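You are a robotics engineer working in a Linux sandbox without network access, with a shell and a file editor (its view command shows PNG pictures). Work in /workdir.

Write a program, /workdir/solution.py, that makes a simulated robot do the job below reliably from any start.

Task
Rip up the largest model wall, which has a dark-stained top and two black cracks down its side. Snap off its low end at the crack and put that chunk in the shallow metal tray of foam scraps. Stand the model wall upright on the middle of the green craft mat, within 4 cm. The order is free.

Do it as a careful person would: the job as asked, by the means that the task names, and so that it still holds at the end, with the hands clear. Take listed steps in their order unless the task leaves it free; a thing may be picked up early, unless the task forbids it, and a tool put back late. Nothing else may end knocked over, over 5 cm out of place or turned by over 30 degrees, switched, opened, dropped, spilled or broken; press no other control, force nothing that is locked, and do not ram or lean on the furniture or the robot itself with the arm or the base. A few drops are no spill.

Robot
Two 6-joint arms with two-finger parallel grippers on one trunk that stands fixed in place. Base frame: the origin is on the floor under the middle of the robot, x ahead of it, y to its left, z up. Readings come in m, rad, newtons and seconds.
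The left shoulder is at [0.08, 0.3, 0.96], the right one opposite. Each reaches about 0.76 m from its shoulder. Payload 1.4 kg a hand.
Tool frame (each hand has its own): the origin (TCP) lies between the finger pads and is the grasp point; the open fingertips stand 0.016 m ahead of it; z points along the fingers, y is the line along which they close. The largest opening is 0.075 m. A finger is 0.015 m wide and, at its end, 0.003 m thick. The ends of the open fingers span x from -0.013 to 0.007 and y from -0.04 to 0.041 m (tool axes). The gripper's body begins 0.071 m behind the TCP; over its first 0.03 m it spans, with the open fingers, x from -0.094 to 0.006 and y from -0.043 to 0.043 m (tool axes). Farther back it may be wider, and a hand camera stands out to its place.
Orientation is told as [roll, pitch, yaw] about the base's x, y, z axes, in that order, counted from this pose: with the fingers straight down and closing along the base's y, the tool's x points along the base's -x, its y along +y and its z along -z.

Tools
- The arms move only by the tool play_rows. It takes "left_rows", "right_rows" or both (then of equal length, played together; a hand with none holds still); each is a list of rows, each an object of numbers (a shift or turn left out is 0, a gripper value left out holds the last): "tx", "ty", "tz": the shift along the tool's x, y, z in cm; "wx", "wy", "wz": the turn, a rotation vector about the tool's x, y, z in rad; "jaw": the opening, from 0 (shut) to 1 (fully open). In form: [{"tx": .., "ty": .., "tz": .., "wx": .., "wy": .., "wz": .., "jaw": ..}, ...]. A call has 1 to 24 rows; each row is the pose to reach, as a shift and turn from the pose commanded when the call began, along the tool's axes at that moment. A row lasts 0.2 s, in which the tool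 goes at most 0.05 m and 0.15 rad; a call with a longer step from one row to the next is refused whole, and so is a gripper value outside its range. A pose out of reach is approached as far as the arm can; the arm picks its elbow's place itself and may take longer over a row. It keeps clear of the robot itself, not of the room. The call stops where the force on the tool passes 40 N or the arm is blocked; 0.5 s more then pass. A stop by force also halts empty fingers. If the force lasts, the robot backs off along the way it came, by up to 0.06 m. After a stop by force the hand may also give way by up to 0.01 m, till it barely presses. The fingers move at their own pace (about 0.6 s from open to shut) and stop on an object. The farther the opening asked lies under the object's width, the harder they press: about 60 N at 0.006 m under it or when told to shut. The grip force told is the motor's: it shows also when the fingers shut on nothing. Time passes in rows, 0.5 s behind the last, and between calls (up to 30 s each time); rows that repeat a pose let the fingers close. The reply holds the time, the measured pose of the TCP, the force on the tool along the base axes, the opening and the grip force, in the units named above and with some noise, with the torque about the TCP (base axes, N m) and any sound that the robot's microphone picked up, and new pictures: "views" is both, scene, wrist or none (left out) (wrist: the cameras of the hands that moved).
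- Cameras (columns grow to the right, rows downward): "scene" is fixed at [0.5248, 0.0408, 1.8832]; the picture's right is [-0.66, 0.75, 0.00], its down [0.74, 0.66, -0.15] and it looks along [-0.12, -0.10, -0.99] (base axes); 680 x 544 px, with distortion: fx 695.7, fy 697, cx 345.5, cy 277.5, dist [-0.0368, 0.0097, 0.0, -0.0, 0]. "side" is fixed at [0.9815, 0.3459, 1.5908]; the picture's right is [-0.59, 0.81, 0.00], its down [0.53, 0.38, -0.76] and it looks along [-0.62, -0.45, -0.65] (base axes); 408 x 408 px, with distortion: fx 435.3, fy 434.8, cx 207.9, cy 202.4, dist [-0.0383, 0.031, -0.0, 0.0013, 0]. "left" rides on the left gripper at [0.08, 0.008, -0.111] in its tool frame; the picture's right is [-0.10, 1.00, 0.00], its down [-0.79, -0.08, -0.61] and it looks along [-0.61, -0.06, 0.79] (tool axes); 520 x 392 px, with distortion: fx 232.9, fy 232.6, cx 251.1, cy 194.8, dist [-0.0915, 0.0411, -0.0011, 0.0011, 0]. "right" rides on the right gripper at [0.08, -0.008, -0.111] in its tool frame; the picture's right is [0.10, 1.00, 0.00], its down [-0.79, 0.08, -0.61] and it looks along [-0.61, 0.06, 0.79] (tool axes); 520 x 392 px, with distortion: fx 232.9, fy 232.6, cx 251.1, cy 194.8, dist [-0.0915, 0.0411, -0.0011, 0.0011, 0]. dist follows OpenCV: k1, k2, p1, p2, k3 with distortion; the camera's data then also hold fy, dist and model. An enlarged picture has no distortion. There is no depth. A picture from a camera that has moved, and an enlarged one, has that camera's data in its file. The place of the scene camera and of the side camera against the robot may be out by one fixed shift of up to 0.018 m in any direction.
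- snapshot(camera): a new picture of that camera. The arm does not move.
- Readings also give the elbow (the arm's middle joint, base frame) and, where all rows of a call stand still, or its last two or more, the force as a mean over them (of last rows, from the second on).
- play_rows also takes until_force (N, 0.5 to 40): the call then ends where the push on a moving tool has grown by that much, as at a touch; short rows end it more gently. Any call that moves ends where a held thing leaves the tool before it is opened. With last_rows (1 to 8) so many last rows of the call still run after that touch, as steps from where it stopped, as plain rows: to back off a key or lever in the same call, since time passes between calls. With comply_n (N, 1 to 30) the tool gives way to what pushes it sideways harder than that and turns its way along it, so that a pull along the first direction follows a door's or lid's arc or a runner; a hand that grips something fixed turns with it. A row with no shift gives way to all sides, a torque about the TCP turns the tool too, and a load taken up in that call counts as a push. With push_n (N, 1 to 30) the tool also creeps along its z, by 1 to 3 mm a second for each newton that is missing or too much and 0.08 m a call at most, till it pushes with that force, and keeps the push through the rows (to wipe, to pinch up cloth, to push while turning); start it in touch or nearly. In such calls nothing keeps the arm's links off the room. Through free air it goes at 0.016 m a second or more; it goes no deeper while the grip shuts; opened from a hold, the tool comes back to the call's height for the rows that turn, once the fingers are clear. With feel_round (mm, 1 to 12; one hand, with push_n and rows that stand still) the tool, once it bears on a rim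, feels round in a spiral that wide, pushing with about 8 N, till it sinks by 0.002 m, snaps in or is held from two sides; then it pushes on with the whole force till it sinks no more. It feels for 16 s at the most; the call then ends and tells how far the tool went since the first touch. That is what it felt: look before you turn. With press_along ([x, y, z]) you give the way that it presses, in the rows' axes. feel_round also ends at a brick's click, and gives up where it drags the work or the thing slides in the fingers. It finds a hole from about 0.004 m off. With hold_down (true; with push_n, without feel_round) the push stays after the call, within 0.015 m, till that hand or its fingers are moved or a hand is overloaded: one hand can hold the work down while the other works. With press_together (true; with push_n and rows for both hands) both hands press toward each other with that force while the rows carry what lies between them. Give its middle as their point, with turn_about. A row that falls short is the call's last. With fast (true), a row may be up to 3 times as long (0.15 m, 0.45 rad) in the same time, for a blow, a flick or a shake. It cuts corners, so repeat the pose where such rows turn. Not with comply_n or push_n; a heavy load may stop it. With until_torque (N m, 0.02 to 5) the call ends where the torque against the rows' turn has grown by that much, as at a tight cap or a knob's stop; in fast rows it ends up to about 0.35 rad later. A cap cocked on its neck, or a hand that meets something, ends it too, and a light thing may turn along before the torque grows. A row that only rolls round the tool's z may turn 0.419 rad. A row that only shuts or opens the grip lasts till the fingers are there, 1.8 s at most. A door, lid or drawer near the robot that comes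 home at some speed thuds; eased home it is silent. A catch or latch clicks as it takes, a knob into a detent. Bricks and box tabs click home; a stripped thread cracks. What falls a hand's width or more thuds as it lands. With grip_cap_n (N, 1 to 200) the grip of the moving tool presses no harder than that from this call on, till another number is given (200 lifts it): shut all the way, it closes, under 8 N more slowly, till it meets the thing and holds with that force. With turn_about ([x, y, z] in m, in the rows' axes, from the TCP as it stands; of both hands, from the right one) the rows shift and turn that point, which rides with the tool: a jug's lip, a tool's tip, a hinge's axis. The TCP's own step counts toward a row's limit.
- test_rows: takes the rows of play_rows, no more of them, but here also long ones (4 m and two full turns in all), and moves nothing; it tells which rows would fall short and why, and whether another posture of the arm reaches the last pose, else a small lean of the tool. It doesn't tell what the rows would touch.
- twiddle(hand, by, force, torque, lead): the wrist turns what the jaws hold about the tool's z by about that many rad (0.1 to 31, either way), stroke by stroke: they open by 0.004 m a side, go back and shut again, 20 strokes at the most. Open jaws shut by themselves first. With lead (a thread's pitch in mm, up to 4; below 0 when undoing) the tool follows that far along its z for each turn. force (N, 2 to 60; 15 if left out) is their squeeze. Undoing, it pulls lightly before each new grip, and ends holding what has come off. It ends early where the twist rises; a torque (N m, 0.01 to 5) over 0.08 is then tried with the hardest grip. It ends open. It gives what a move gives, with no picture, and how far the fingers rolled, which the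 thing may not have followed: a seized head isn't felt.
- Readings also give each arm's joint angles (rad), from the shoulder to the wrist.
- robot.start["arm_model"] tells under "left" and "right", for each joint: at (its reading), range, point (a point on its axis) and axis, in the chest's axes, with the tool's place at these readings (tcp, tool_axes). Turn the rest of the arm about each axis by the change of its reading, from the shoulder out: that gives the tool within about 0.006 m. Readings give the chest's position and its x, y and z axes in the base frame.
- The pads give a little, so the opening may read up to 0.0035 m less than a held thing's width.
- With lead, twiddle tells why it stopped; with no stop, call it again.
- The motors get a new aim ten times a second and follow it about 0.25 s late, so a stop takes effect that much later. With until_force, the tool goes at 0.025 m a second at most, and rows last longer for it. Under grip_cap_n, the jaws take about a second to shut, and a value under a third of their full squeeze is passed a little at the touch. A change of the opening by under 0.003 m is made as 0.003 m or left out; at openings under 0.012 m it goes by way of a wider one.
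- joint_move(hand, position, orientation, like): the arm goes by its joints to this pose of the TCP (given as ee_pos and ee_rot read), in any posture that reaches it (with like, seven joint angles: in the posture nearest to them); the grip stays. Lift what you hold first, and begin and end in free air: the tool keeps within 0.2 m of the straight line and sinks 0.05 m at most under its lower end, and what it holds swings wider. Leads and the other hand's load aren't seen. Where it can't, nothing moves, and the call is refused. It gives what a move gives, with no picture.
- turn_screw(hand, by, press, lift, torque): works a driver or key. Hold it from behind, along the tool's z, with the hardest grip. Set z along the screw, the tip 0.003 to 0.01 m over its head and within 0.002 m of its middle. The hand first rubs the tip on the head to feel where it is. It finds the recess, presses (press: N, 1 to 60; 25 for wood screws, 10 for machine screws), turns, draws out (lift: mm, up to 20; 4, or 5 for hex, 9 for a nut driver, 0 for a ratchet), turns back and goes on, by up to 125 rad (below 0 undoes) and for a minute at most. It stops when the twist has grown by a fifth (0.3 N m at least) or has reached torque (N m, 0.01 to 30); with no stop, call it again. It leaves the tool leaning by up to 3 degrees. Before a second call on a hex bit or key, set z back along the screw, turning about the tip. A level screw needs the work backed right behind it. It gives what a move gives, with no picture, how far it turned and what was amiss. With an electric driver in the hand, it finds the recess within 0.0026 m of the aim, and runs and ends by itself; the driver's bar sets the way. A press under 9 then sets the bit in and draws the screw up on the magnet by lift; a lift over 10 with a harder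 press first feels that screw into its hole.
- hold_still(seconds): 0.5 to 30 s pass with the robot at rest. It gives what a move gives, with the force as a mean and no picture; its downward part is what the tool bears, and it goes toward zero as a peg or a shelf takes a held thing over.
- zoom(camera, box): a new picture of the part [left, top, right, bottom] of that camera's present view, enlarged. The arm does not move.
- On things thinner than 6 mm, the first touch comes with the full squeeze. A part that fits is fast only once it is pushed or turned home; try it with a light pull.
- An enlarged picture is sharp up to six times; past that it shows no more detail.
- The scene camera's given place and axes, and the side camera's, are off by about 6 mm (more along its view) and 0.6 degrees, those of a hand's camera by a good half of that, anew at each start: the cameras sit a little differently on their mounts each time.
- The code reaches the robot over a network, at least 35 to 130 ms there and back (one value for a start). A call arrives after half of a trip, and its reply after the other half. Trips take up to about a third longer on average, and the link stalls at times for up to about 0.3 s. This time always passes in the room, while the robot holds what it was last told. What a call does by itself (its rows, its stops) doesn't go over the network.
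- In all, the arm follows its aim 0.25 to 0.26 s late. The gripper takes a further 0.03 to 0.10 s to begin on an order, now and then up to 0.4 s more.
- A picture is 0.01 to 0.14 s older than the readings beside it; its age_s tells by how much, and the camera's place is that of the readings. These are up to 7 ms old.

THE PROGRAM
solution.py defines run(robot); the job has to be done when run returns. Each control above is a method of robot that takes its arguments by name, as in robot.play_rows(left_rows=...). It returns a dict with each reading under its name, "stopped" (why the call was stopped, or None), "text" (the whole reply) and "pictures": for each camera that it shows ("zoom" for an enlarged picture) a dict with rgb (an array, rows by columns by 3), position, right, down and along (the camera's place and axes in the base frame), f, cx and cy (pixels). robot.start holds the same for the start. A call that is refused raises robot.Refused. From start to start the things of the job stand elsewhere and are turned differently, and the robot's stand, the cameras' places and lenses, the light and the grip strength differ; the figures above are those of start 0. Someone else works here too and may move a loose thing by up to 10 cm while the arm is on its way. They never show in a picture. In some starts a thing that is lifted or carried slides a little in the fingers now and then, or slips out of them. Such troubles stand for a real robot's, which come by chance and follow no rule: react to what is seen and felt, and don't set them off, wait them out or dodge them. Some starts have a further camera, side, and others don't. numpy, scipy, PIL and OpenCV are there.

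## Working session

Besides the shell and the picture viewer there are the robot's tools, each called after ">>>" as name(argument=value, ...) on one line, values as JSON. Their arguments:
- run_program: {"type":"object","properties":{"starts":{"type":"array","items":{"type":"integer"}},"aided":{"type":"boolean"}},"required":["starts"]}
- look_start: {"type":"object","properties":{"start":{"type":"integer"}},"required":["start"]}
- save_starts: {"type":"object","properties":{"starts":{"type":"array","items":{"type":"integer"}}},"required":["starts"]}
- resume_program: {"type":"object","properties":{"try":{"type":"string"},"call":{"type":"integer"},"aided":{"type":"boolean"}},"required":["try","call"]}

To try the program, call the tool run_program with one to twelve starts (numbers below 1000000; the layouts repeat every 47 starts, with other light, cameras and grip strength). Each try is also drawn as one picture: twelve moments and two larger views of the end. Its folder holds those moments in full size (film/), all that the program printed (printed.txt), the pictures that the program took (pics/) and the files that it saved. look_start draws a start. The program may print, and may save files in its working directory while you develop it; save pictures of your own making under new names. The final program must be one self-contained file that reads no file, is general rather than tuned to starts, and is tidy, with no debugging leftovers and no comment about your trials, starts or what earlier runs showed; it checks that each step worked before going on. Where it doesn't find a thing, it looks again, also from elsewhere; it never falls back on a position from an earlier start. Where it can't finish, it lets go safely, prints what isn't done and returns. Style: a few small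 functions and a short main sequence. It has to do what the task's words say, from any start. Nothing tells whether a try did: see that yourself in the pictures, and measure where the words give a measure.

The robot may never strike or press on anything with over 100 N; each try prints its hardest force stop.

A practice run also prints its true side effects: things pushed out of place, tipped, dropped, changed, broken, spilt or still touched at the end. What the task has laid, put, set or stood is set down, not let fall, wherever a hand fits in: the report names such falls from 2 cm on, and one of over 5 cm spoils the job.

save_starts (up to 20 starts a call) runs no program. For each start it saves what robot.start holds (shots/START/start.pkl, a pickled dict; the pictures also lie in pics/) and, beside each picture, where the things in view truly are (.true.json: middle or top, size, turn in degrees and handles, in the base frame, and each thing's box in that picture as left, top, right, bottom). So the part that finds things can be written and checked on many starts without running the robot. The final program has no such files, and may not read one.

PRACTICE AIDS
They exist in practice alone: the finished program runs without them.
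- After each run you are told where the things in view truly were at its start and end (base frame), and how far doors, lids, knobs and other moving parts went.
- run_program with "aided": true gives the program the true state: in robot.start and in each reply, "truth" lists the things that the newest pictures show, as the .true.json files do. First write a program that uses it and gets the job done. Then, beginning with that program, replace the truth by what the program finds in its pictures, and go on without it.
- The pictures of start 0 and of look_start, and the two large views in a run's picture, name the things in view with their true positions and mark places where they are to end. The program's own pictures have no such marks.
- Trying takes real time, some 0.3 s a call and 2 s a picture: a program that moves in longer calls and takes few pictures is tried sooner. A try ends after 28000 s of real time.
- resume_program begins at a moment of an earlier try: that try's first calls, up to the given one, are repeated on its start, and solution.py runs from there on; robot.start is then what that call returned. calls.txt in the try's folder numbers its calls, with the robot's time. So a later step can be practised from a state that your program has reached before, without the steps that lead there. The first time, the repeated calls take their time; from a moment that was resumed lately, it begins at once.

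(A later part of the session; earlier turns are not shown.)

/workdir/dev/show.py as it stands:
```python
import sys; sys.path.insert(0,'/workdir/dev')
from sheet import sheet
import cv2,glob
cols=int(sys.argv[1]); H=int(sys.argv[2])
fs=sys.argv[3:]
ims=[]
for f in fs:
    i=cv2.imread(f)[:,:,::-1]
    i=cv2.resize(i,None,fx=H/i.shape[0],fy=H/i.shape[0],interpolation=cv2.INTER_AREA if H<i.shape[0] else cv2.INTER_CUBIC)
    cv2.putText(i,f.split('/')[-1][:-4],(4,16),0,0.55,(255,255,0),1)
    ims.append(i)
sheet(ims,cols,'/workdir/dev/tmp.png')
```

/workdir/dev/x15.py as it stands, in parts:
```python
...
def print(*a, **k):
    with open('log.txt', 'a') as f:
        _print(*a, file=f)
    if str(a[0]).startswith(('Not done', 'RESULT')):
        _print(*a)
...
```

```bash
cd /workdir && cat dev/head.py && cat dev/body.py
```

```text
"""Snap the low end off the model wall, put it in the scrap tray, stand the wall on the mat's middle."""
import contextlib
import functools
import itertools
import re

import cv2
import numpy as np
from scipy.ndimage import gaussian_filter, map_coordinates
from scipy.optimize import least_squares
from scipy.spatial.transform import Rotation

MAT_Z, MAT_SIZE = 0.863, (0.60, 0.45)
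TRAY_FLOOR, TRAY_RIM, TRAY_SIZE = 0.864, 0.881, (0.12, 0.085)

# The wall's frame: origin under its middle, x towards the high end, z up. PROFILE (mm) runs from
# the foot of the low end over the top; STAINS and RELIEF (mm + 4) chart that strip.
PROFILE = np.array([(-71, 0), (-68, 16), (-62, 30), (-41, 44), (-22, 52), (16, 58), (46, 53), (58, 46)])
LOW_END_COLUMNS = 18
# The side that is up when the wall lies with its top towards +y or -y: its outline, then its black lines (x, z in mm).
SIDES = {1: [(-70, 0, 43, 0, 45, 38, 50, 52, 33, 58, 5, 63, -28, 50, -38, 39, -70, 39),
             (-34, 0, -25, 54), (20, 0, 26, 15, 27, 40, 33, 58)],
         -1: [(-70, 0, 45, 0, 58, 51, 43, 60, 10, 60, -34, 53, -70, 18),
              (15, 41, 0, 43, -5, 48, -12, 41, -16, 52, -25, 53, -42, 22, -38, 16, -25, 36, -25, 26, -20, 29, -19, 16,
               -12, 16, -13, 24, -9, 36, 0, 43), (-12, 16, -2, 23, 3, 14, 3, 30), (-37, 14, -40, 5, -24, 9, -24, 18),
              (5, 26, 20, 29, 16, 43, 23, 48, 26, 38, 34, 36, 30, 12, 24, 6, 10, 6, 5, 14, 5, 26), (14, 20, 20, 12)]}
# Outline of a fingertip (tool frame, mm, y counted from the pad): from, to, way into the finger.
FINGERTIP = [((6, 0, 15.5), (-2, 0, 16), (0, 1, 0)), ((-3, -0.2, 15), (-25, 0.6, -6), (0, 1, 0)),
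             ((7, 3.5, 14), (7, 6, 0), (0, -1, 0)), ((7.4, 0.8, 16.4), (7.4, 1.8, 16.4), (-0.7, 0, -0.7))]
# The joints that move, and their stiffness (N m / rad).
JOINTS, STIFFNESS = [0, 1, 3, 4, 5, 6], np.array([80, 80, 80, 10, 10, 10])
LIGHT, FIRM = 8, 200  # limits of the grip (N)
FINGERS_DOWN = np.diag([-1.0, 1.0, -1.0])
UP = np.array([0.0, 0.0, 1.0])
deg = np.radians


class Mishap(Exception):
    """A step did not go as it should."""


def check(condition, trouble):
    if not condition:
        raise Mishap(trouble)


# ---------------------------------------------------------------- geometry

def rot(vector):
    return cv2.Rodrigues(np.array(vector, float))[0]


def rotvec(R):
    return Rotation.from_matrix(R).as_rotvec()


def frame(R, p):
    T = np.eye(4)
    T[:3, :3], T[:3, 3] = R, p
    return T


def moved(T, shift):
    return frame(T[:3, :3], T[:3, 3] + shift)


def turned(T, vector, about):
    return frame(rot(vector), about - rot(vector) @ about) @ T


def carry(T, points):
    return np.asarray(points) @ T[:3, :3].T + T[:3, 3]


def unit(v):
    return v / np.linalg.norm(v, axis=-1, keepdims=True)


def gap(A, B):
    return np.linalg.norm(A[:3, 3] - B[:3, 3])


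def yaw_of(T):
    return np.arctan2(T[1, 0], T[0, 0]) % (2 * np.pi)


def apart(a, b):
    return abs((a - b + np.pi) % (2 * np.pi) - np.pi)


def standing(place, yaw):
    return frame(rot(yaw * UP), [place[0], place[1], MAT_Z])


def tool_pose(point, camera_side, tilt, lean=0.0):
    """Hand with its camera towards the heading camera_side, tilted back over that camera."""
    return frame(rot((camera_side - np.pi) * UP) @ rot([lean, 0, 0]) @ rot([0, -tilt, 0]) @ FINGERS_DOWN, point)


def over(hand, height):
    """The pose from which the hand comes down that height, slantwise in the plane of its fingers."""
    across, along = hand[:3, 1], hand[:3, 2]
    way = unit(UP - across * across[2]) - along
    return moved(hand, height * way / way[2])


def swing_and_tip(A, B):
    """The turn from A to B, split so that the hand swings round with its camera on the robot's side."""
    swing = (yaw_of(B) - yaw_of(A)) * UP
    return swing, rotvec(rot(-swing) @ B[:3, :3] @ A[:3, :3].T)


def between(A, B, t):
    swing, tip = swing_and_tip(A, B)
    return frame(rot(swing * t) @ rot(tip * t) @ A[:3, :3], A[:3, 3] + (B - A)[:3, 3] * t)


def waypoints(A, B, step, turn):
    n = int(max(gap(A, B) / step, np.linalg.norm(swing_and_tip(A, B), axis=1).sum() / turn)) + 1
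    return [between(A, B, t) for t in np.arange(1, n + 1) / n]


# ---------------------------------------------------------------- vision

def best(scored):
    return max(scored, key=lambda item: item[0])


def blur(image, sigma):
    return cv2.GaussianBlur(image, (0, 0), sigma, borderType=cv2.BORDER_REFLECT)


def pixel(pic, points):
    d = (points - pic["position"]) @ np.c_[pic["right"], pic["down"], pic["along"]]
    p = d[..., :2] / np.maximum(d[..., 2:], 1e-3)
    k1, k2 = pic.get("dist", (0, 0))[:2]
    r2 = np.minimum((p ** 2).sum(-1, keepdims=True), 2)
    return p * (1 + k1 * r2 + k2 * r2 ** 2) * [pic["f"], pic.get("fy", pic["f"])] + [pic["cx"], pic["cy"]]


def sample(image, pic, points):
    """Image values at a grid of points in space; NaN outside the picture."""
    return cv2.remap(image, pixel(pic, points).astype(np.float32), None, cv2.INTER_LINEAR,
                     borderValue=(np.nan,) * 4)


def shades(pic, near, grain):
    """Log brightness, smoothed to a grain given in metres at the point near."""
    grey = cv2.cvtColor(pic["rgb"], cv2.COLOR_RGB2GRAY).astype(np.float32)
    return blur(np.log(grey + 12), max(0.3, pic["f"] * grain / np.linalg.norm(near - pic["position"])))


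def chart(text, scale):
    return np.array([[scale.index(c) for c in line[1:-1]] for line in text.strip().splitlines()], float)


@functools.cache
def wall_skin(whole):
    """Points, normals and brightness of the wall's top, with or without its low end."""
    shade, relief = -chart(STAINS, " .:-=+*%#@"), chart(RELIEF, "0123456789") - 4
    rows, cols = shade.shape
    run = np.r_[0, np.cumsum(np.linalg.norm(np.diff(PROFILE, axis=0), axis=1))]
    x, z = (np.interp(np.linspace(1, run[-1], cols), run, c) for c in PROFILE.T)
    dx, dz = (gaussian_filter(np.gradient(c), 2) for c in (x, z))
    normal = np.stack([-dz, 0 * x, dx], -1) / np.hypot(dx, dz)[:, None]
    at = np.meshgrid(*(np.linspace(0, a - 1, b) for a, b in zip(relief.shape, shade.shape)), indexing="ij")
    points = np.stack(np.broadcast_arrays(x, np.linspace(-17, 17, rows)[:, None], z), -1)
    points = (points + map_coordinates(relief, at, order=1)[..., None] * normal) / 1000
    first = 0 if whole else LOW_END_COLUMNS
    return points[:, first:], normal[first:], shade[:, first:]


@functools.cache
def side_skin(way):
    """The same for the upper side of the fallen wall, in a frame that stays level under its middle."""
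    outline, *lines = (np.reshape(line, (-1, 2)) + (56, 8) for line in SIDES[way])
    face = cv2.fillPoly(np.zeros((78, 120)), [outline], 1)[::2, ::2, None]
    shade = blur(cv2.polylines(np.ones((78, 120)), lines, False, -1, 2), 1)[::2, ::2]
    z, x = np.mgrid[-8:70:2, -56:64:2]
    return np.stack([x, way * (z - 30), np.full_like(x, 36)], -1) / 1000, face * UP, shade


def facing(pic, T, skin):
    """How squarely the camera sees each point of the skin."""
    points, normal, _ = skin
    return np.clip((unit(pic["position"] - carry(T, points)) * (normal @ T[:3, :3].T)).sum(-1) - 0.15, 0, 0.6)


def search(pic, poses, reach, skin, cell=0.0025, half=40):
    """Slide the skin over the picture in each of the poses; gives the shifted poses, best first."""
    points, _, shade = skin
    middle, eye, side = points.mean((0, 1)), pic["position"], 2 * half + 1
    centre = carry(poses[0], middle)
    ray = unit(centre - eye)
    across = unit(np.cross(pic["down"], ray))
    axes = np.array([across, np.cross(ray, across)])
    n = int(reach / cell) + half
    plane = centre + np.stack(np.meshgrid(*[np.arange(-n, n + 1) * cell] * 2), -1) @ axes
    image = sample(shades(pic, centre, 0.4 * cell), pic, plane)
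    seen, image = np.isfinite(image).astype(np.float32), np.nan_to_num(image)
    image = (image - blur(image, 3.5) / (blur(seen, 3.5) + 1e-6)) * seen
    found = []
    for T in poses:
        T = moved(T, centre - carry(T, middle))
        rays, weight = carry(T, points) - eye, facing(pic, T, skin)
        flat = rays / (rays @ ray)[..., None] @ axes.T * np.linalg.norm(centre - eye) / cell
        cells = (np.clip(np.round(flat).astype(int) + half, 0, side - 1) @ [1, side]).ravel()
        mask, pattern = (np.bincount(cells, v.ravel(), side ** 2).reshape(side, side).astype(np.float32)
                         for v in (weight, weight * shade))
        pattern, mask = pattern / (mask + 1e-6), np.minimum(mask, 0.5)
        pattern -= blur(pattern * mask, 3.5) / (blur(mask, 3.5) + 1e-6)
        energy = (cv2.filter2D(image ** 2, -1, mask) + 0.002 * mask.sum()) * (pattern ** 2 * mask).sum()
        score = (cv2.filter2D(image, -1, pattern * mask) / np.sqrt(energy + 1e-9))[half:-half, half:-half]
        i, j = np.unravel_index(score.argmax(), score.shape)
        way = plane[i + half, j + half] - eye
        found.append((score[i, j], moved(T, eye + way * (centre[2] - eye[2]) / way[2] - centre)))
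    return [T for _, T in sorted(found, key=lambda f: -f[0])]


def fit(pic, T, spread, skin):
    """Refine a pose that may be off by spread (three shifts, three turns); gives likeness and pose."""
    points, _, shade = skin
    centre = carry(T, points.mean((0, 1)))
    image, spread, p = shades(pic, centre, 0.0007), np.array(spread), np.zeros(6)

    def pose(p):
        return moved(turned(T, p[3:] * spread[3:], centre), p[:3] * spread[:3])

    def detail(values):
        sharp, broad = (blur(values * weight, s) / (blur(weight, s) + 1e-6) for s in (fine, 4.5))
        d = ((sharp - broad) * np.sqrt(weight)).ravel()
        return d / (np.linalg.norm(d) + 1e-9)

    def misfit(p):
        u, v = pixel(pic, carry(pose(p), points)).transpose(2, 0, 1)
        values = map_coordinates(image, [v, u], order=1, mode="nearest", output=float)
        return np.r_[detail(values) - model, 0.03 * p]

    for fine in (1.8, 0.6):
        weight = facing(pic, pose(p), skin) * np.isfinite(sample(image, pic, carry(pose(p), points)))
        model = detail(shade)
        p = least_squares(misfit, p, max_nfev=15, ftol=1e-4).x
    return (1 - 0.5 * (misfit(p)[:-6] ** 2).sum()) * min(1, weight.sum() / 100), pose(p)


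def plan_view(pic, centre, half, cell):
    """The picture as seen from straight above, on the centre's level: grid points and log colours."""
    steps = np.arange(-half, half, cell)
    grid = np.stack(np.broadcast_arrays(centre[0] + steps[None, :], centre[1] + steps[:, None], centre[2]), -1)
    grain = 0.4 * pic["f"] * cell / np.linalg.norm(pic["position"] - grid.mean((0, 1)))
    return grid, sample(blur(np.log(pic["rgb"].astype(np.float32) + 10), grain), pic, grid)


def rectangle(size, corner, cell, yaw):
    """Signed distance, in cells, from a rounded rectangle; negative inside."""
    n = int(np.hypot(*size) / 2 / cell) + 6
    xy = np.stack(np.meshgrid(*[np.arange(-n, n + 1) * cell] * 2), -1)
    q = np.abs(xy @ rot(yaw * UP)[:2, :2]) - (np.array(size) / 2 - corner)
    return (np.linalg.norm(np.maximum(q, 0), axis=-1) + np.minimum(q.max(-1), 0) - corner) / cell


def correlate(image, kernel):
    return cv2.filter2D(np.nan_to_num(image), -1, kernel, borderType=cv2.BORDER_CONSTANT)


def best_place(grid, score_at, yaws):
    """The score and pose where score_at(yaw) peaks."""
    scores = ((score_at(yaw), yaw) for yaw in yaws)
    return best((score.max(), frame(rot(yaw * UP), grid.reshape(-1, 3)[score.argmax()])) for score, yaw in scores)


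def see_mat(pic, cell=0.005):
    """The mat is the rectangle of its size that covers the most green and the least else."""
    grid, view = plan_view(pic, (0.6, -0.15, MAT_Z), 0.6, cell)
    green = view @ np.float32([-0.62, 1, -0.38])
    low, high = np.nanpercentile(green, [25, 85])
    vote = np.clip((green - (low + high) / 2) / (0.25 * (high - low)), -1, 1) * cell ** 2 / np.prod(MAT_SIZE)
    return best_place(grid, lambda yaw: correlate(vote, np.clip(0.5 - rectangle(MAT_SIZE, 0, cell, yaw), 0, 1)),
                      deg(np.arange(0, 180, 1.5)))


def see_tray(pic, near, reach, yaws, cell=0.002):
    """The tray is a rounded rectangle with a bright rim, bluer within than without."""
    grid, view = plan_view(pic, near, reach + 0.08, cell)
    ridge = np.tanh((view[..., 2] - blur(view[..., 2], 2)) / 0.12)
    slopes = np.array(np.gradient(blur(view @ np.float32([-0.8, 0, 1]), 1.5))) / 0.027
    slopes /= np.maximum(1, np.hypot(*slopes))

    def score_at(yaw):
        distance = rectangle(TRAY_SIZE, 0.011, cell, yaw)
        rim, edge = (np.maximum(0, 1 - np.abs(distance + inset)) for inset in (0.75, 0))
        outline = sum(correlate(s, n * edge) for s, n in zip(slopes, np.gradient(-distance)))
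        return (correlate(ridge, rim) / rim.sum() + outline / edge.sum()) / 2

    return best_place(grid, score_at, yaws)


def aligned(old, view):
    """An earlier plan view, warped so that things which have only been nudged lie as they do in the present one."""
    greys = (45 * np.nan_to_num(v.mean(-1), nan=4) for v in (view, old))
    source = cv2.calcOpticalFlowFarneback(*greys, None, 0.5, 2, 31, 3, 5, 1.1, 0) + np.indices(old.shape[:2]).T
    return cv2.remap(old, np.float32(source), None, cv2.INTER_LINEAR, borderValue=(np.nan,) * 4)


def see_newcomer(now, earlier, near, reach, cell=0.002):
    """A chunk-sized spot that differs from all earlier pictures, soft shadows and the wall (given with each) aside."""
    def bare(pic, wall):
        grid, view = plan_view(pic, near, reach, cell)
        view[(np.abs(carry(np.linalg.inv(wall), grid)[..., :2]) < (0.085, 0.035)).all(-1)] = np.nan
        return grid, view

    grid, view = bare(*now)
    olds = [bare(*old)[1] for old in earlier]
    changes = [old - view for old in olds + [aligned(old, view) for old in olds]]
    change = np.fmin.reduce([np.abs(c - blur(np.nan_to_num(c), 2.5)).mean(-1) for c in changes])
    change = np.clip(np.nan_to_num(change) / 0.06 - 0.7, 0, 1)
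    radius = np.hypot(*np.mgrid[-28:29, -28:29]) * cell
    core, ring = radius < 0.015, np.abs(radius - 0.044) < 0.012
    nearness = np.maximum(0, 1 - np.linalg.norm(grid - near, axis=-1) / reach)
    score, spot = best_place(grid, lambda _: correlate(change, core / core.sum() - ring / ring.sum()) * nearness, [0])
    weight = change * (np.linalg.norm(grid - spot[:3, 3], axis=-1) < 0.032) + 1e-9
    dy, dx = np.nan_to_num(np.gradient(blur(view.mean(-1), 0.8)))
    edges = (weight * np.hypot(dx, dy) ** 2 * np.exp(4j * np.arctan2(dy, dx))).sum()
    return score, standing(np.average(grid.reshape(-1, 3), 0, weight.ravel()), np.angle(edges) / 4)


def camera_shift(pics, hand, opening):
    """How far the fingertips appear from where they are read, in the tool frame."""
    t, points, inward = np.linspace(0, 1, 16)[:, None], [], []
    for side in (-1, 1):
        for a, b, n in np.array(FINGERTIP) / 1000 * [1, side, 1]:
            points.append(a + t * (b - a) + [0, side * opening / 2, 0])
            inward.append(0 * t + n)
    points, inward, shift = np.vstack(points), np.vstack(inward), np.zeros(3)
    image = np.mean([shades(pic, pic["position"] + 0.15 * pic["along"], 0.0003) for pic in pics], 0)
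    for step, n, span in ((0.001, 14, 1.0), (0.00025, 6, 0.5)):
        tries = shift + np.stack(np.meshgrid(*[np.arange(-n, n + 1) * step] * 3), -1).reshape(-1, 1, 3)
        outer, inner = (sample(image, pics[-1], carry(hand, points + tries + k * inward)) for k in (-span, span))
        contrast = np.tanh(3 * np.nan_to_num(outer - inner)).mean(-1)
        shift = tries[contrast.argmax(), 0]
    return contrast.max(), shift


# ---------------------------------------------------------------- arms

def play(paths, jaw=None, **options):
    """Play poses with one arm or both, listening for the low end to pop off or snap back; gives the rows played."""
    robot, readings = next((arm.robot, arm.readings) for arm in paths)
    for arm, path in paths.items():
        options[arm.side + "_rows"] = [
            dict(zip(("tx", "ty", "tz", "wx", "wy", "wz"), np.r_[100 * D[:3, 3], rotvec(D[:3, :3])].tolist()),
                 **({} if jaw is None else {"jaw": jaw})) for D in np.linalg.inv(arm.aim) @ path]
    reply = robot.play_rows(**options)
    if reply["stopped"] or "out of reach" in reply["text"] or "heard" in reply["text"]: print('   !!', reply['time_s'], [a.side for a in paths], [l[:160] for l in reply["text"].splitlines() if 'reach' in l or 'stopped' in l or 'heard' in l])  # DEBUG
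    sounds = re.findall("pop|snap", reply["text"].partition("heard:")[2])
    readings.update(reply, loose=sounds[-1] == "pop" if sounds else readings["loose"])
    short = re.search(r"out of reach.*?row (\d+)", reply["text"])  # a row that falls short ends the call
    for arm in paths:
        arm.aim = arm.pose if short or reply["stopped"] else paths[arm][-1]
    check(not reply["stopped"], reply["stopped"])
    return int(short[1]) if short else len(paths[arm])


def play_together(goals, rows):
    """Move both arms straight to their goals in so many rows, whatever they pull or press on."""
    play({arm: [between(arm.aim, goal, t) for t in np.arange(1, rows + 1) / rows] for arm, goal in goals.items()})


class Arm:
    """One arm: its kinematics, the pose last commanded (aim) and the latest readings."""

    def __init__(self, robot, side, readings):
        self.robot, self.side, self.readings = robot, side, readings
        model = readings["arm_model"][side]
        chest = frame(np.array(readings["chest axes"]).T, readings["chest position"])
        self.rest = np.array(model["at"])[JOINTS]
        self.low, self.high = np.array(model["range"])[JOINTS].T
        self.points = carry(chest, np.array(model["point"])[JOINTS])
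        self.axes = unit(np.array(model["axis"])[JOINTS] @ chest[:3, :3].T)
        self.tool = chest @ frame(Rotation.from_matrix(np.array(model["tool_axes"]).T).as_matrix(), model["tcp"])
        self.aim, self.posture = self.pose, list(readings[side + "_joint angles"])
        self.finger_views, self.eye_shift = [readings["pictures"][side]], np.zeros(3)
        self.offset = np.zeros(3)  # from where the fixed camera sees a thing to where this arm finds it

    @property
    def pose(self):
        turn = Rotation.from_euler("xyz", self.readings[self.side + "_ee_rot"]).as_matrix()
        return frame(turn @ FINGERS_DOWN, self.readings[self.side + "_ee_pos"])

    @property
    def opening(self):
        return self.readings[self.side + "_gripper_width"]

    @property
    def laden(self):
        return self.opening > 0.003 and self.readings[self.side + "_finger_force"] > 3

    def chain(self, q):
        """The tool's pose and its Jacobian at these joint angles."""
        T, points, axes = np.eye(4), [], []
        for axis, point, angle in zip(self.axes, self.points, q - self.rest):
            points.append(carry(T, point))
            axes.append(T[:3, :3] @ axis)
            T = T @ turned(np.eye(4), axis * angle, point)
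        T = T @ self.tool
        return T, np.c_[np.cross(axes, T[:3, 3] - points), axes].T

    def slack(self, goal):
        """The least room (rad) that any joint has left at the goal; negative if out of reach."""
        q, weight = self.rest, np.diag([1, 1, 1, 0.2, 0.2, 0.2])
        for _ in range(30):
            T, J = self.chain(q)
            miss = weight @ np.r_[goal[:3, 3] - T[:3, 3], cv2.Rodrigues(goal[:3, :3] @ T[:3, :3].T)[0].ravel()]
            if np.linalg.norm(miss) < 0.001:
                return np.min(np.minimum(q - self.low, self.high - q) - [0, 0, 0.3, 0, 0, 0])
            J = weight @ J
            step = J.T @ np.linalg.solve(J @ J.T + 1e-4 * np.eye(6), miss)
            q = np.clip(q + step * min(1, 0.5 / np.abs(step).max()), self.low, self.high)
        return -1.0

    def loaded(self, force, lever):
        """The aim at which the soft joints, held where they are now, exert the force at that lever from the TCP."""
        q = np.array(self.readings[self.side + "_joint angles"])[JOINTS]
        T, J = self.chain(q)
        return self.chain(q + J.T @ np.r_[force, np.cross(lever, force)] / STIFFNESS)[0] @ np.linalg.inv(T) @ self.aim

    def above(self, goal, height):
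        """A pose over the goal, leaned towards the shoulder as far as the arm needs to reach it."""
        hand = over(goal, height)
        axis = unit(np.cross(UP, self.points[0] - hand[:3, 3]))
        leaned = [turned(hand, angle * axis, hand[:3, 3]) for angle in deg([0, 5, 10, 15, 20])]
        return next((T for T in leaned if self.slack(T) > 0.08), leaned[-1])

    def leaned(self, goal, axis):
        """The goal, rolled about the axis and raised a little as far as the arm needs to reach it."""
        hands = [moved(turned(goal, angle * axis, goal[:3, 3]), 0.02 * angle * UP) for angle in deg([0, 3, 6, 9, 12])]
        return next((T for T in hands if min(self.slack(T), self.slack(over(T, CLEAR))) > 0.2), hands[-1])

    def go(self, *goals, step=0.02, turn=0.12, jaw=None):
        """Move through free air, passing over waypoints that are out of reach."""
        path = [self.aim]
        for goal in goals:
            path += waypoints(path[-1], goal, step, turn)
        del path[0]
        while path:
            lead = waypoints(self.aim, path[0], step, turn)[:-1]
            del path[:max(1, play({self: (lead + path)[:24]}, jaw) - len(lead))]
        if gap(self.aim, self.pose) > 0.03:
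            print('   !! resync', self.side, (self.pose[:3, 3] - self.aim[:3, 3]).round(3), self.readings[self.side + '_force'])  # DEBUG
            self.aim = self.pose
            check(gap(self.aim, goals[-1]) < 0.08, f"the {self.side} arm does not get where it is sent")
            play({self: waypoints(self.aim, goals[-1], step, turn)[:24]}, jaw)
            check(gap(self.aim, self.pose) < 0.03, f"the {self.side} arm does not get where it is sent")

    def settle(self, goal, within):
        """Go to the goal and make up for the joints' friction until the hand is read there."""
        self.go(goal, step=0.012)
        for _ in range(6):
            aim = frame(goal[:3, :3] @ self.pose[:3, :3].T @ self.aim[:3, :3],
                        self.aim[:3, 3] + goal[:3, 3] - self.pose[:3, 3])
            if gap(self.pose, goal) < within or gap(aim, goal) > 0.02:
                return
            self.go(aim, step=0.012)

    def grip(self, jaw, squeeze=FIRM):
        play({self: [self.aim]}, jaw, grip_cap_n=squeeze)

    def touch_down(self, squeeze=FIRM):
        """Sink in short steps until the hand no longer follows, because it or its load rests on something."""
        heights = [self.pose[2, 3]]
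        for _ in range(20):
            stalled = len(heights) > 2 and heights[-3] - heights[-1] < 0.004
            if heights[-1] - self.aim[2, 3] > (0.004 if stalled else 0.02):
                break
            play({self: [moved(self.aim, -0.005 * UP)]}, grip_cap_n=squeeze)
            heights.append(self.pose[2, 3])
        print('   sink', (np.diff(heights) * 1e3).round().astype(int), 'lag %.0f' % (1e3 * (heights[-1] - self.aim[2, 3])), self.readings[self.side + '_force'][2], self.readings[self.side + '_finger_force'], self.readings['time_s'])  # DEBUG

    def park(self):
        """Draw the open hand up and back, out of the cameras' view of the bench."""
        goal = tool_pose([0.30, 0.36 if self.side == "left" else -0.36, 1.03], np.pi, deg(25))
        if gap(self.aim, goal) < 0.03:
            return
        rise = np.clip(1.04 - self.aim[2, 3], 0, 0.12)  # a stretched arm reads higher than it is
        if abs(self.aim[2, 1]) > 0.7:  # a hand on its side backs out level
            back = moved(self.aim, -CLEAR * self.aim[:3, 2])
            self.go(back, moved(back, rise * UP))
        else:
            self.go(self.above(self.aim, min(rise, CLEAR)), self.above(self.aim, rise))
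        with contextlib.suppress(Mishap):
            self.go(goal, step=0.04, jaw=1)
        if gap(self.pose, goal) > 0.05:  # a joint is at its end: fold the arm afresh
            print('   !! joint move', self.side, self.pose[:3, 3].round(3), self.readings[self.side + '_joint angles'])  # DEBUG
            turn = Rotation.from_matrix(goal[:3, :3] @ FINGERS_DOWN).as_euler("xyz")
            self.readings.update(self.robot.joint_move(hand=self.side, position=goal[:3, 3].tolist(),
                                                       orientation=turn.tolist(), like=self.posture))
            self.aim = goal

    def look(self):
        """A picture from the hand's camera, placed so that it agrees with the fingertips."""
        self.readings.update(self.robot.snapshot(camera=self.side))
        pic = self.readings["pictures"][self.side]
        if len(self.finger_views) < 4 and self.opening > 0.073:
            self.finger_views.append(pic)
            if len(self.finger_views) > 2:
                clarity, shift = camera_shift(self.finger_views, self.pose, self.opening)
                print(f'   cal {self.side} {clarity:.2f}', shift * 1e3)  # DEBUG
                self.eye_shift = shift if clarity > 0.6 else self.eye_shift
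        return dict(pic, position=pic["position"] - self.pose[:3, :3] @ self.eye_shift)
```

```bash
cd /workdir && cat dev/model.txt | cut -c1-200 | head -60; cat dev/log.py; echo ------; cat dev/x11.py; echo ------; cat dev/x15.py
```

```text
STAINS = """
|+----+-:::..:.   :.                 =@- :--=-:..: ..:.:.-:.-   . :*%*-:::.::::::|
|+=----::::..:.   :-                 :#%.:-===-:::. .:--=+*=-.:::..**%*==-:....::|
|%=----:::. ...   ::           .   .=**@+--=+*+-...:..:-+*%+-====-:+*%%**+:.  ..:|
|%=----:::..... ..-.     ....  .   .+%*----=+%%+..:-:::=###+-===--:-+%**%#+=:: .:|
|+=---::::........:      .:.. .. .  -*- .-=+%%%=.:+*+==+@#%*==*+=--=%%**%*%%#%: .|
|=-----:::..:....::     .::.   .:-....  .--+%%%+:-%%%==+#%*+=++=+**%##%%%*%%##%+:|
|-------::..::::.:=     ...    :**::... ..:-++=::=###+=+*====%%%*%####%%#%*=%%*%=|
|-----::..:.-++: .=           .+%**+:::.  ....  .:%##%%%*-:*%%%%##**%%#@#*+=%%*%*|
|----:::..:-%#-: .-           +%*%*+-::+=....    .-%%##%+::+**++++==%%%##%*+*+==-|
|----:::.::-*@*:..:         .-#%-*==+-+**-=-:.    :+*%##%=-=::.....-*%###*%*+==-.|
|---::::::-=++=-:.+    ..:...%@+--==++%%%*==:.....:-=%%%%%==::.:::-:=**%#**%++=*=|
|==-:::-==%#+=--.:*.  .-==-..*+::-=+==+%@#**-:=*+=...:*%#%*+-:-=*=::=***%+:=+-:+*|
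|+=--:===+*++=-=-++::.:===:.....:--==+*#@###--*%%+...:--+++=:::*%*:+-*%%+-. :=.:=|
|-=-:-==-+==-==*##+==--=:.....::-=-:=%#@##%%=+%%%=. ..::---:-:.+**..-+++=: .::  :|
|==--========+**@@%++---....  .:---:-*###*=+-=+++=.  .----:.:: .:. .==++-  ...  :|
|*+---=-===-=%**@@+=+*-.....  .:-::-:*%+++--::::.    .----:..:.    .====:       :|
|%+---=-:---=##*%#-.::.......  ......+%=-::. ..       ...     .    .-::..      ..|
|*=--:==-:::=*+*+*: .  ......   .    :+-:...                       .:...       ..|
"""
RELIEF = """
|445666784014453678966653355|
|545555652012232231444324344|
|555554544202222231253322333|
|565443432223232332045441464|
|564333324567535565466554987|
|553323336899869998889856977|
"""


_print = print
def print(*a, **k):
    with open('log.txt', 'a') as f:
        _print(*a, file=f)
    if str(a[0]).startswith(('Trouble', 'Not done')):
        _print(*a)
_views = views
def views(job):
    print('  t=%.0f' % job.readings['time_s'])
    return _views(job)
_let_go = let_go
class Quit(BaseException): pass
def let_go(job, keep_chunk):
    _let_go(job, keep_chunk)
    job.troubles = getattr(job, 'troubles', 0) + 1
    if job.troubles > 4 or job.readings['time_s'] > 450: raise Quit
_run = run
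def run(robot):
    try: _run(robot)
    except Quit: print('Not done: practice cut')
------


_print = print
def print(*a, **k):
    with open('log.txt', 'a') as f:
        _print(*a, file=f)
    if str(a[0]).startswith(('Trouble', 'Not done', 'RESULT')):
        _print(*a)
_let_go = let_go
class Quit(BaseException): pass
def let_go(job, keep_chunk):
    _let_go(job, keep_chunk)
    job.troubles = getattr(job, 'troubles', 0) + 1
    if job.troubles > 3: raise Quit

def tip(job, way, rng):
    wall = find_wall(job)
    rolled = turned(np.eye(4), [-way * deg(48), 0, 0], np.array([0, way * 0.018, 0]))
    place = job.mat + [rng.uniform(-0.11, -0.04), rng.uniform(0.03, 0.06), 0]
    ends = [(rng.random(), standing(place, yaw) @ rolled, 0) for yaw in deg(np.arange(0, 360, 20))]
    arm, grasp, put = plan_move(job, wall, ends)
    grip_wall(job, arm, sight_grasp(job, arm, wall, grasp))
    carry_wall(job, arm, moved(put, arm.offset))
    arm.grip(1)
    job.ways_tried.clear()

def run(robot):
    job = Job(robot)
    rng = np.random.default_rng(int(robot.start['pictures']['scene']['rgb'].sum()))
    try:
        find_mat(job)
        for arm in job.arms:
            arm.look()
        for way in rng.permutation([1, -1]):
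            print('=== tip', way)
            attempt(job, lambda job: tip(job, way, rng), 'tip')
            print('=== recover', job.readings['time_s'])
            attempt(job, stand_on_middle, 'stand')
            print('RESULT', job.fallen, job.readings['time_s'])
    except Quit: print('Not done: practice cut')
------

_print = print
def print(*a, **k):
    with open('log.txt', 'a') as f:
        _print(*a, file=f)
    if str(a[0]).startswith(('Not done', 'RESULT')):
        _print(*a)
P = dict(roll=64, level=True)
def ends_rolled(job):
    rolled = turned(np.eye(4), [job.fallen * deg(P['roll']), 0, 0], np.array([0, -job.fallen * 0.03, 0]))
    return [(cost + abs(turn) + 4 * x, standing(job.mat + [x, 0.05, 0], turn - job.fallen * np.pi / 2) @ T, 0)
            for cost, T in ((0, rolled), (3, np.eye(4))) for x in (-0.08, -0.02, 0.03)
            for turn in deg(np.arange(-60, 61, 15))]

def tip(job, way, rng):
    wall = find_wall(job)
    rolled = turned(np.eye(4), [-way * deg(48), 0, 0], np.array([0, way * 0.018, 0]))
    place = job.mat + [rng.uniform(-0.11, -0.06), rng.uniform(0.06, 0.08), 0]
    ends = [(rng.random(), standing(place, yaw) @ rolled, 0) for yaw in deg(np.arange(0, 360, 20))]
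    arm, grasp, put = plan_move(job, wall, ends)
    grip_wall(job, arm, sight_grasp(job, arm, wall, grasp))
    carry_wall(job, arm, moved(put, arm.offset))
    arm.grip(1)
    job.ways_tried.clear()

def watch(job, arm):
    for cam in ('scene', 'side'):
        if cam in arm.robot.start['pictures']:
            u, v = pixel(arm.robot.start['pictures'][cam], arm.pose[:3, 3] - arm.offset)
            r = 70 if cam == 'scene' else 55
            H, W = arm.robot.start['pictures'][cam]['rgb'].shape[:2]
            arm.robot.zoom(camera=cam, box=[int(max(0, u - r)), int(max(0, v - r)), int(min(W, u + r)), int(min(H, v + r))])

def roll_up(job):
    wall = job.wall
    arm, grasp, put = plan_move(job, wall, ends_rolled(job))
    grip_wall(job, arm, sight_grasp(job, arm, wall, grasp))
    width = arm.opening
    carry_wall(job, arm, moved(put, arm.offset))
    job.ways_tried.clear()
    if abs(put[2, 1]) < 0.6:
        return 'flat'
    watch(job, arm)
    high = (arm.pose - moved(put, arm.offset))[2, 3]
    if P['level']:
        arm.go(moved(arm.aim, -0.035 * unit(arm.aim[:3, 2] * [1, 1, 0])), step=0.008)
    return 'lean %.0f tilt %.0f width %.1f high %.0f' % (np.degrees(np.arcsin(put[2, 1])), np.degrees(np.arcsin(-grasp[2, 0])), 1e3 * width, 1e3 * high)

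def run(robot):
    job = Job(robot)
    rng = np.random.default_rng(int(robot.start['pictures']['scene']['rgb'].sum()))
    find_mat(job)
    for arm in job.arms:
        arm.look()
    trials = list(TRIALS); troubles = 0
    while trials and troubles < 5:
        try:
            find_wall(job)
            if not job.fallen:
                tip(job, rng.choice([1, 1, -1]), rng)
                continue
            P.update(trials[0]); was = job.fallen
            note = roll_up(job)
            find_wall(job)
            if note != 'flat':
                print('RESULT', *trials.pop(0).values(), note, 'side', was, '->', job.fallen or 'UP')
        except (Mishap, robot.Refused) as e:
            print('RESULT trouble', job.fallen, str(e)[:60]); troubles += 1
            let_go(job, False)
TRIALS = [dict(roll=r, level=True) for r in (64, 58, 70, 64, 58, 70)]
```

```bash
cd /workdir && ls runs | tail -12; for s in 141 154; do echo "=== $s"; grep -v "out of reach" runs/085_start$s/log.txt | cut -c1-170 | grep -E "plan|RESULT|!!|^wall|gripped" | head -70; done
```

```text
083_start107
083_start144
083_start148
083_start151
083_start153
084_start141
084_start144
084_start154
084_start156
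085_start141
085_start154
085_start156
=== 141
wall 1.00 [ 519 -132  863] [  1   0 -20]
wall 1.00 [ 519 -132  863] [  1   0 -20]
plan right [180  30] -0.07 take lean 0 askew -0 put lean -48 heading 303
   gripped 0.0361
wall 1.00 [ 506 -181  862] [  0   0 101]
plan right [180  15] -0.47 take lean -0 askew 10 put lean 64 heading 76
   gripped 0.0619
wall 1.00 [ 461 -177  863] [  0   0 -85]
RESULT 64 True lean 64 tilt 15 width 61.9 high 16 side 1 -> UP
wall 1.00 [ 461 -177  863] [  0   0 -85]
wall 1.00 [ 461 -177  863] [  0   0 -85]
plan right [180  15] -0.16 take lean -0 askew -0 put lean -48 heading 291
   gripped 0.0361
   !! 124.8 ['right'] ['stopped in row 8 (right hand): the held thing left the tool; the commanded pose is now the measured one']
RESULT trouble 0 stopped in row 8 (right hand): the held thing left the tool;
wall 1.00 [ 463 -187  863] [  0   0 -77]
wall 1.00 [ 463 -187  863] [  0   0 -77]
plan right [ 0 30] -0.02 take lean -0 askew 0 put lean -48 heading 243
   gripped 0.0363
wall 1.00 [ 521 -146  863] [   0    0 -134]
plan right [ 0 15] 0.23 take lean -0 askew 0 put lean 58 heading 77
   gripped 0.0622
wall 1.00 [ 477 -199  863] [ 0  0 90]
RESULT 58 True lean 58 tilt 15 width 62.2 high 0 side -1 -> UP
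wall 1.00 [ 477 -199  863] [ 0  0 89]
wall 1.00 [ 477 -199  863] [ 0  0 89]
plan right [180  30] -0.03 take lean -0 askew -0 put lean 48 heading 177
   gripped 0.0361
wall 1.00 [ 544 -232  863] [ 0  0 12]
plan right [180  30] 0.04 take lean -0 askew 0 put lean -70 heading 298
   gripped 0.0613
wall 1.00 [ 584 -199  863] [ 0  0 90]
RESULT 70 True lean -70 tilt 30 width 61.3 high 5 side -1 -> -1
wall 1.00 [ 584 -199  863] [ 0  0 90]
plan right [180  30] -1.58 take lean -7 askew 10 put lean -64 heading 297
   gripped 0.0624
   !! 326.2 ['right'] ['stopped in row 5 (right hand): the held thing left the tool; the commanded pose is now the measured one']
RESULT trouble -1 stopped in row 5 (right hand): the held thing left the tool;
wall 1.00 [ 588 -192  863] [ 0  0 88]
plan right [180  30] -2.07 take lean -7 askew 10 put lean -64 heading 297
   gripped 0.0622
wall 1.00 [ 533 -199  863] [ 0  0 96]
RESULT 64 True lean -64 tilt 30 width 62.2 high 2 side -1 -> UP
wall 1.00 [ 533 -199  863] [ 0  0 96]
wall 1.00 [ 533 -199  863] [ 0  0 96]
plan right [180  30] -0.92 take lean -0 askew 10 put lean -48 heading 263
   gripped 0.0361
   !! 394.8 ['right'] ['stopped in row 6 (right hand): the held thing left the tool; the commanded pose is now the measured one']
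RESULT trouble 0 stopped in row 6 (right hand): the held thing left the tool;
wall 1.00 [ 530 -191  863] [ 0  0 85]
wall 1.00 [ 530 -191  863] [ 0  0 85]
plan right [180  45] -0.15 take lean 0 askew 0 put lean 48 heading 163
   gripped 0.0361
wall 1.00 [ 537 -218  863] [0 0 6]
plan right [180  30] 0.26 take lean -0 askew -0 put lean -58 heading 296
   gripped 0.0617
wall 1.00 [ 473 -197  863] [ 0  0 90]
RESULT 58 True lean -58 tilt 30 width 61.7 high 1 side -1 -> UP
wall 1.00 [ 473 -197  863] [ 0  0 90]
wall 1.00 [ 473 -197  863] [ 0  0 90]
plan right [180  30] -0.12 take lean 0 askew -0 put lean -48 heading 243
   gripped 0.0361
   !! 511.6 ['right'] ['stopped in row 7 (right hand): the held thing left the tool; the commanded pose is now the measured one']
RESULT trouble 0 stopped in row 7 (right hand): the held thing left the tool;
wall 1.00 [ 468 -192  863] [ 0  0 88]
wall 1.00 [ 468 -192  863] [ 0  0 88]
plan right [180  45] -0.03 take lean -0 askew -0 put lean -48 heading 257
   gripped 0.0361
wall 1.00 [ 470 -141  862] [-1 -1 46]
plan right [180  30] 0.25 take lean -0 askew 0 put lean 70 heading 62
=== 154
wall 1.00 [ 537 -114  863] [   0    0 -137]
wall 1.00 [ 537 -114  863] [   0    0 -137]
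plan right [ 0 30] -0.23 take lean -0 askew 0 put lean -48 heading 243
   gripped 0.0361
wall 1.00 [433 -89 863] [  -1    0 -137]
plan right [ 0 15] -0.02 take lean 0 askew 0 put lean 64 heading 76
   gripped 0.0624
   !! 71.9 ['right'] ['stopped in row 5 (right hand): the held thing left the tool; the commanded pose is now the measured one']
RESULT trouble -1 stopped in row 5 (right hand): the held thing left the tool;
wall 1.00 [432 -91 863] [  -1    0 -135]
plan right [ 0 30] -0.02 take lean 0 askew 0 put lean 64 heading 78
   gripped 0.0611
   !! 96.4 ['right'] ['stopped in row 6 (right hand): the held thing left the tool; the commanded pose is now the measured one']
RESULT trouble -1 stopped in row 6 (right hand): the held thing left the tool;
wall 1.00 [428 -94 863] [  -1    1 -134]
plan right [ 0 45] -0.27 take lean -0 askew 0 put lean 64 heading 63
   gripped 0.0603
wall 1.00 [ 478 -137  863] [  0   0 101]
RESULT 64 True lean 64 tilt 45 width 60.3 high 0 side -1 -> UP
wall 1.00 [ 478 -137  863] [  0   0 101]
wall 1.00 [ 478 -137  863] [  0   0 101]
plan right [180  30] -0.27 take lean 0 askew 0 put lean -48 heading 223
   gripped 0.0364
wall 1.00 [429 -78 862] [-1  0 24]
plan right [180  30] -0.00 take lean -0 askew -0 put lean 58 heading 79
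wall 1.00 [429 -78 862] [-1  0 24]
   !! resync right [0.002 0.012 0.059] [-7.7, -2.1, 21.5]
   !! 230.1 ['right'] ['stopped in row 4 (right hand): the force on the tool passed its limit at 46 N (the readings are from after the stop); the commanded pose is now th
RESULT trouble 1 stopped in row 4 (right hand): the force on the tool passed 
wall 1.00 [431 -80 862] [-1  1 24]
plan right [180  15] -0.02 take lean -0 askew -0 put lean 58 heading 77
wall 1.00 [431 -80 862] [-1  1 24]
   !! resync right [-0.014 -0.03   0.041] [-11.4, -11.1, 21.7]
   !! 253.2 ['right'] ['stopped in row 2 (right hand): the force on the tool passed its limit at 43 N (the readings are from after the stop); the commanded pose is now th
RESULT trouble 1 stopped in row 2 (right hand): the force on the tool passed 
wall 1.00 [446 -36 862] [-1  1 19]
plan right [180  45] -0.25 take lean 0 askew 0 put lean 58 heading 65
   !! 263.9 ['right'] ['stopped in row 10 (right hand): the force on the tool passed its limit at 59 N (the readings are from after the stop); the commanded pose is now t
RESULT trouble 1 stopped in row 10 (right hand): the force on the tool passed
```

```bash
cd /workdir && grep -v "out of reach" runs/085_start154/log.txt | cut -c1-170 | sed -n '/t=1[89]\|wall 1.00 \[429/,$p' | head -70; ls runs/085_start154 runs/085_start154/pics | tr '\n' ' '
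```

```text
wall 1.00 [429 -78 862] [-1  0 24]
plan right [180  30] -0.00 take lean -0 askew -0 put lean 58 heading 79
  right eye 0.79 [471 -68 847] [  1 -11  25]
   fallen 0 0.49
   fallen 1 0.88
wall 1.00 [429 -78 862] [-1  0 24]
  right eye 0.84 [479 -85 743] [-1 -6 24]
   !! resync right [0.002 0.012 0.059] [-7.7, -2.1, 21.5]
   !! 230.1 ['right'] ['stopped in row 4 (right hand): the force on the tool passed its limit at 46 N (the readings are from after the stop); the commanded pose is now th
RESULT trouble 1 stopped in row 4 (right hand): the force on the tool passed 
   fallen 0 0.50
   fallen 1 0.86
wall 1.00 [431 -80 862] [-1  1 24]
plan right [180  15] -0.02 take lean -0 askew -0 put lean 58 heading 77
  right eye 0.85 [ 449 -104  727] [-1 -3 23]
   fallen 0 0.49
   fallen 1 0.86
wall 1.00 [431 -80 862] [-1  1 24]
   !! resync right [-0.014 -0.03   0.041] [-11.4, -11.1, 21.7]
   !! 253.2 ['right'] ['stopped in row 2 (right hand): the force on the tool passed its limit at 43 N (the readings are from after the stop); the commanded pose is now th
RESULT trouble 1 stopped in row 2 (right hand): the force on the tool passed 
   fallen 0 0.49
   fallen 1 0.86
wall 1.00 [446 -36 862] [-1  1 19]
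plan right [180  45] -0.25 take lean 0 askew 0 put lean 58 heading 65
   !! 263.9 ['right'] ['stopped in row 10 (right hand): the force on the tool passed its limit at 59 N (the readings are from after the stop); the commanded pose is now t
RESULT trouble 1 stopped in row 10 (right hand): the force on the tool passed
runs/085_start154: calls.txt film film.png log.txt pics printed.txt solution.py  runs/085_start154/pics: 000_left.json 000_left.png 000_right.json 000_right.png 000_scene.json 000_scene.png 000_side.json 000_side.png 006_scene.json 006_scene.png 007_right.json 007_right.png 008_left.json 008_left.png 009_scene.json 009_scene.png 010_scene.json 010_scene.png 013_right.json 013_right.png 015_right.json 015_right.png 046_scene.json 046_scene.png 049_right.json 049_right.png 051_right.json 051_right.png 065_scene.json 065_scene.png 068_right.json 068_right.png 070_right.json 070_right.png 084_scene.json 084_scene.png 087_right.json 087_right.png 089_right.json 089_right.png 113_zoom.json 113_zoom.png 114_zoom.json 114_zoom.png 130_scene.json 130_scene.png 131_scene.json 131_scene.png 132_scene.json 132_scene.png 134_right.json 134_right.png 137_right.json 137_right.png 168_scene.json 168_scene.png 170_right.json 170_right.png 174_scene.json 174_scene.png 176_right.json 176_right.png 184_scene.json 184_scene.png 186_right.json 186_right.png 189_scene.json 189_scene.png 196_scene.json 196_scene.png 
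```

```bash
cd /workdir && python3 - <<'E'
import glob,re,numpy as np
rows=[]
for f in sorted(glob.glob('runs/0[678]*_start*/log.txt')):
    fallen=0; wall=None; first=False
    for l in open(f):
        m=re.match(r'\s*fallen (-?\d)',l)
        if m: fallen=int(m[1])
        m=re.match(r'wall [\d.]+ \[(.*?)\]',l)
        if m: wall=np.array(m[1].split(),float)
        m=re.match(r'\s*(right|left) eye ([\d.-]+) \[(.*?)\] \[(.*?)\]',l)
        if m and wall is not None and float(m[2])>0.58:
            p=np.array(m[3].split(),float); a=np.array(m[4].split(),float)
            rows.append((f[5:17],m[1],fallen,float(m[2]),*(p-wall),a[0],a[1]))
for side in('right','left'):
  for fl in (0,1):
    r=np.array([x[3:] for x in rows if x[1]==side and bool(x[2])==bool(fl)])
    if len(r):
        print(side,fl,len(r)); print(np.percentile(r,[0,1,5,50,95,99,100],axis=0).round(1))
for x in rows:
    if abs(x[6])>45: print(x)
E
```

```text
right 0 569
[[  0.6 -34.  -65.  -15.  -12.  -23. ]
 [  0.7 -25.  -28.3 -12.   -7.3  -5. ]
 [  0.7  -9.  -13.6  -9.   -4.   -3. ]
 [  0.9   8.    7.    0.    1.    1. ]
 [  0.9  27.   27.   20.    7.    5. ]
 [  0.9  38.   31.3  29.   11.    7. ]
 [  1.   43.   38.   31.   13.    7. ]]
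right 1 79
[[   0.6    0.   -27.  -135.    -7.   -11. ]
 [   0.6    0.   -27.  -122.5   -6.2  -11. ]
 [   0.6    1.   -13.4  -18.    -4.    -7.2]
 [   0.7    9.     4.    -1.     0.     0. ]
 [   0.8   32.2   18.1    5.1    4.     7.1]
 [   0.9   43.8   29.4    7.     5.2    9.2]
 [   0.9   50.    31.     7.     6.    10. ]]
left 0 264
[[  0.6 -33.  -35.  -13.  -11.   -7. ]
 [  0.8 -29.1 -33.  -11.4 -11.   -6. ]
 [  0.8 -18.  -29.   -7.   -9.8  -5. ]
 [  0.8   2.   -7.    7.    0.   -2. ]
 [  0.9  19.   10.8  22.    4.    0.8]
 [  0.9  25.   16.7  27.4   5.    2.4]
 [  1.   26.   21.   28.    5.    3. ]]
('085_start154', 'right', 1, 0.84, np.float64(50.0), np.float64(-7.0), np.float64(-119.0), np.float64(-1.0), np.float64(-6.0))
('085_start154', 'right', 1, 0.85, np.float64(18.0), np.float64(-24.0), np.float64(-135.0), np.float64(-1.0), np.float64(-3.0))
```

```bash
cd /workdir && python3 dev/show.py 3 390 runs/085_start154/pics/170_right.png runs/085_start154/pics/176_right.png runs/085_start154/pics/186_right.png; cat dev/rp.py; cat dev/build.sh
```

```text
import json,numpy as np,sys,cv2
sys.path.insert(0,'/workdir')
import solution as S
full=S.wall_skin(True); cut=S.wall_skin(False)
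def load(n):
    d=json.load(open(n+'.json')); d={k:(np.array(v) if isinstance(v,list) else v) for k,v in d.items()}; d['rgb']=cv2.imread(n+'.png')[:,:,::-1].copy(); return d
def s(T): return f"{(T[:3,3]*1e3).round().astype(int)} {np.degrees(S.Rotation.from_matrix(T[:3,:3]).as_euler('xyz')).round().astype(int)}"
def draw(pic,T,skin,col=(0,255,0)):
    im=pic['rgb'].copy()
    P=S.pixel(pic,S.carry(T,skin[0]))
    for line in (P[0],P[-1],P[:,0],P[:,-1]):
        cv2.polylines(im,[line.round().astype(np.int32)],False,col,1)
    return im
cd /workdir; cat dev/head.py dev/model.txt dev/body.py dev/job13.py > solution.py; python3 -c "import solution"
```

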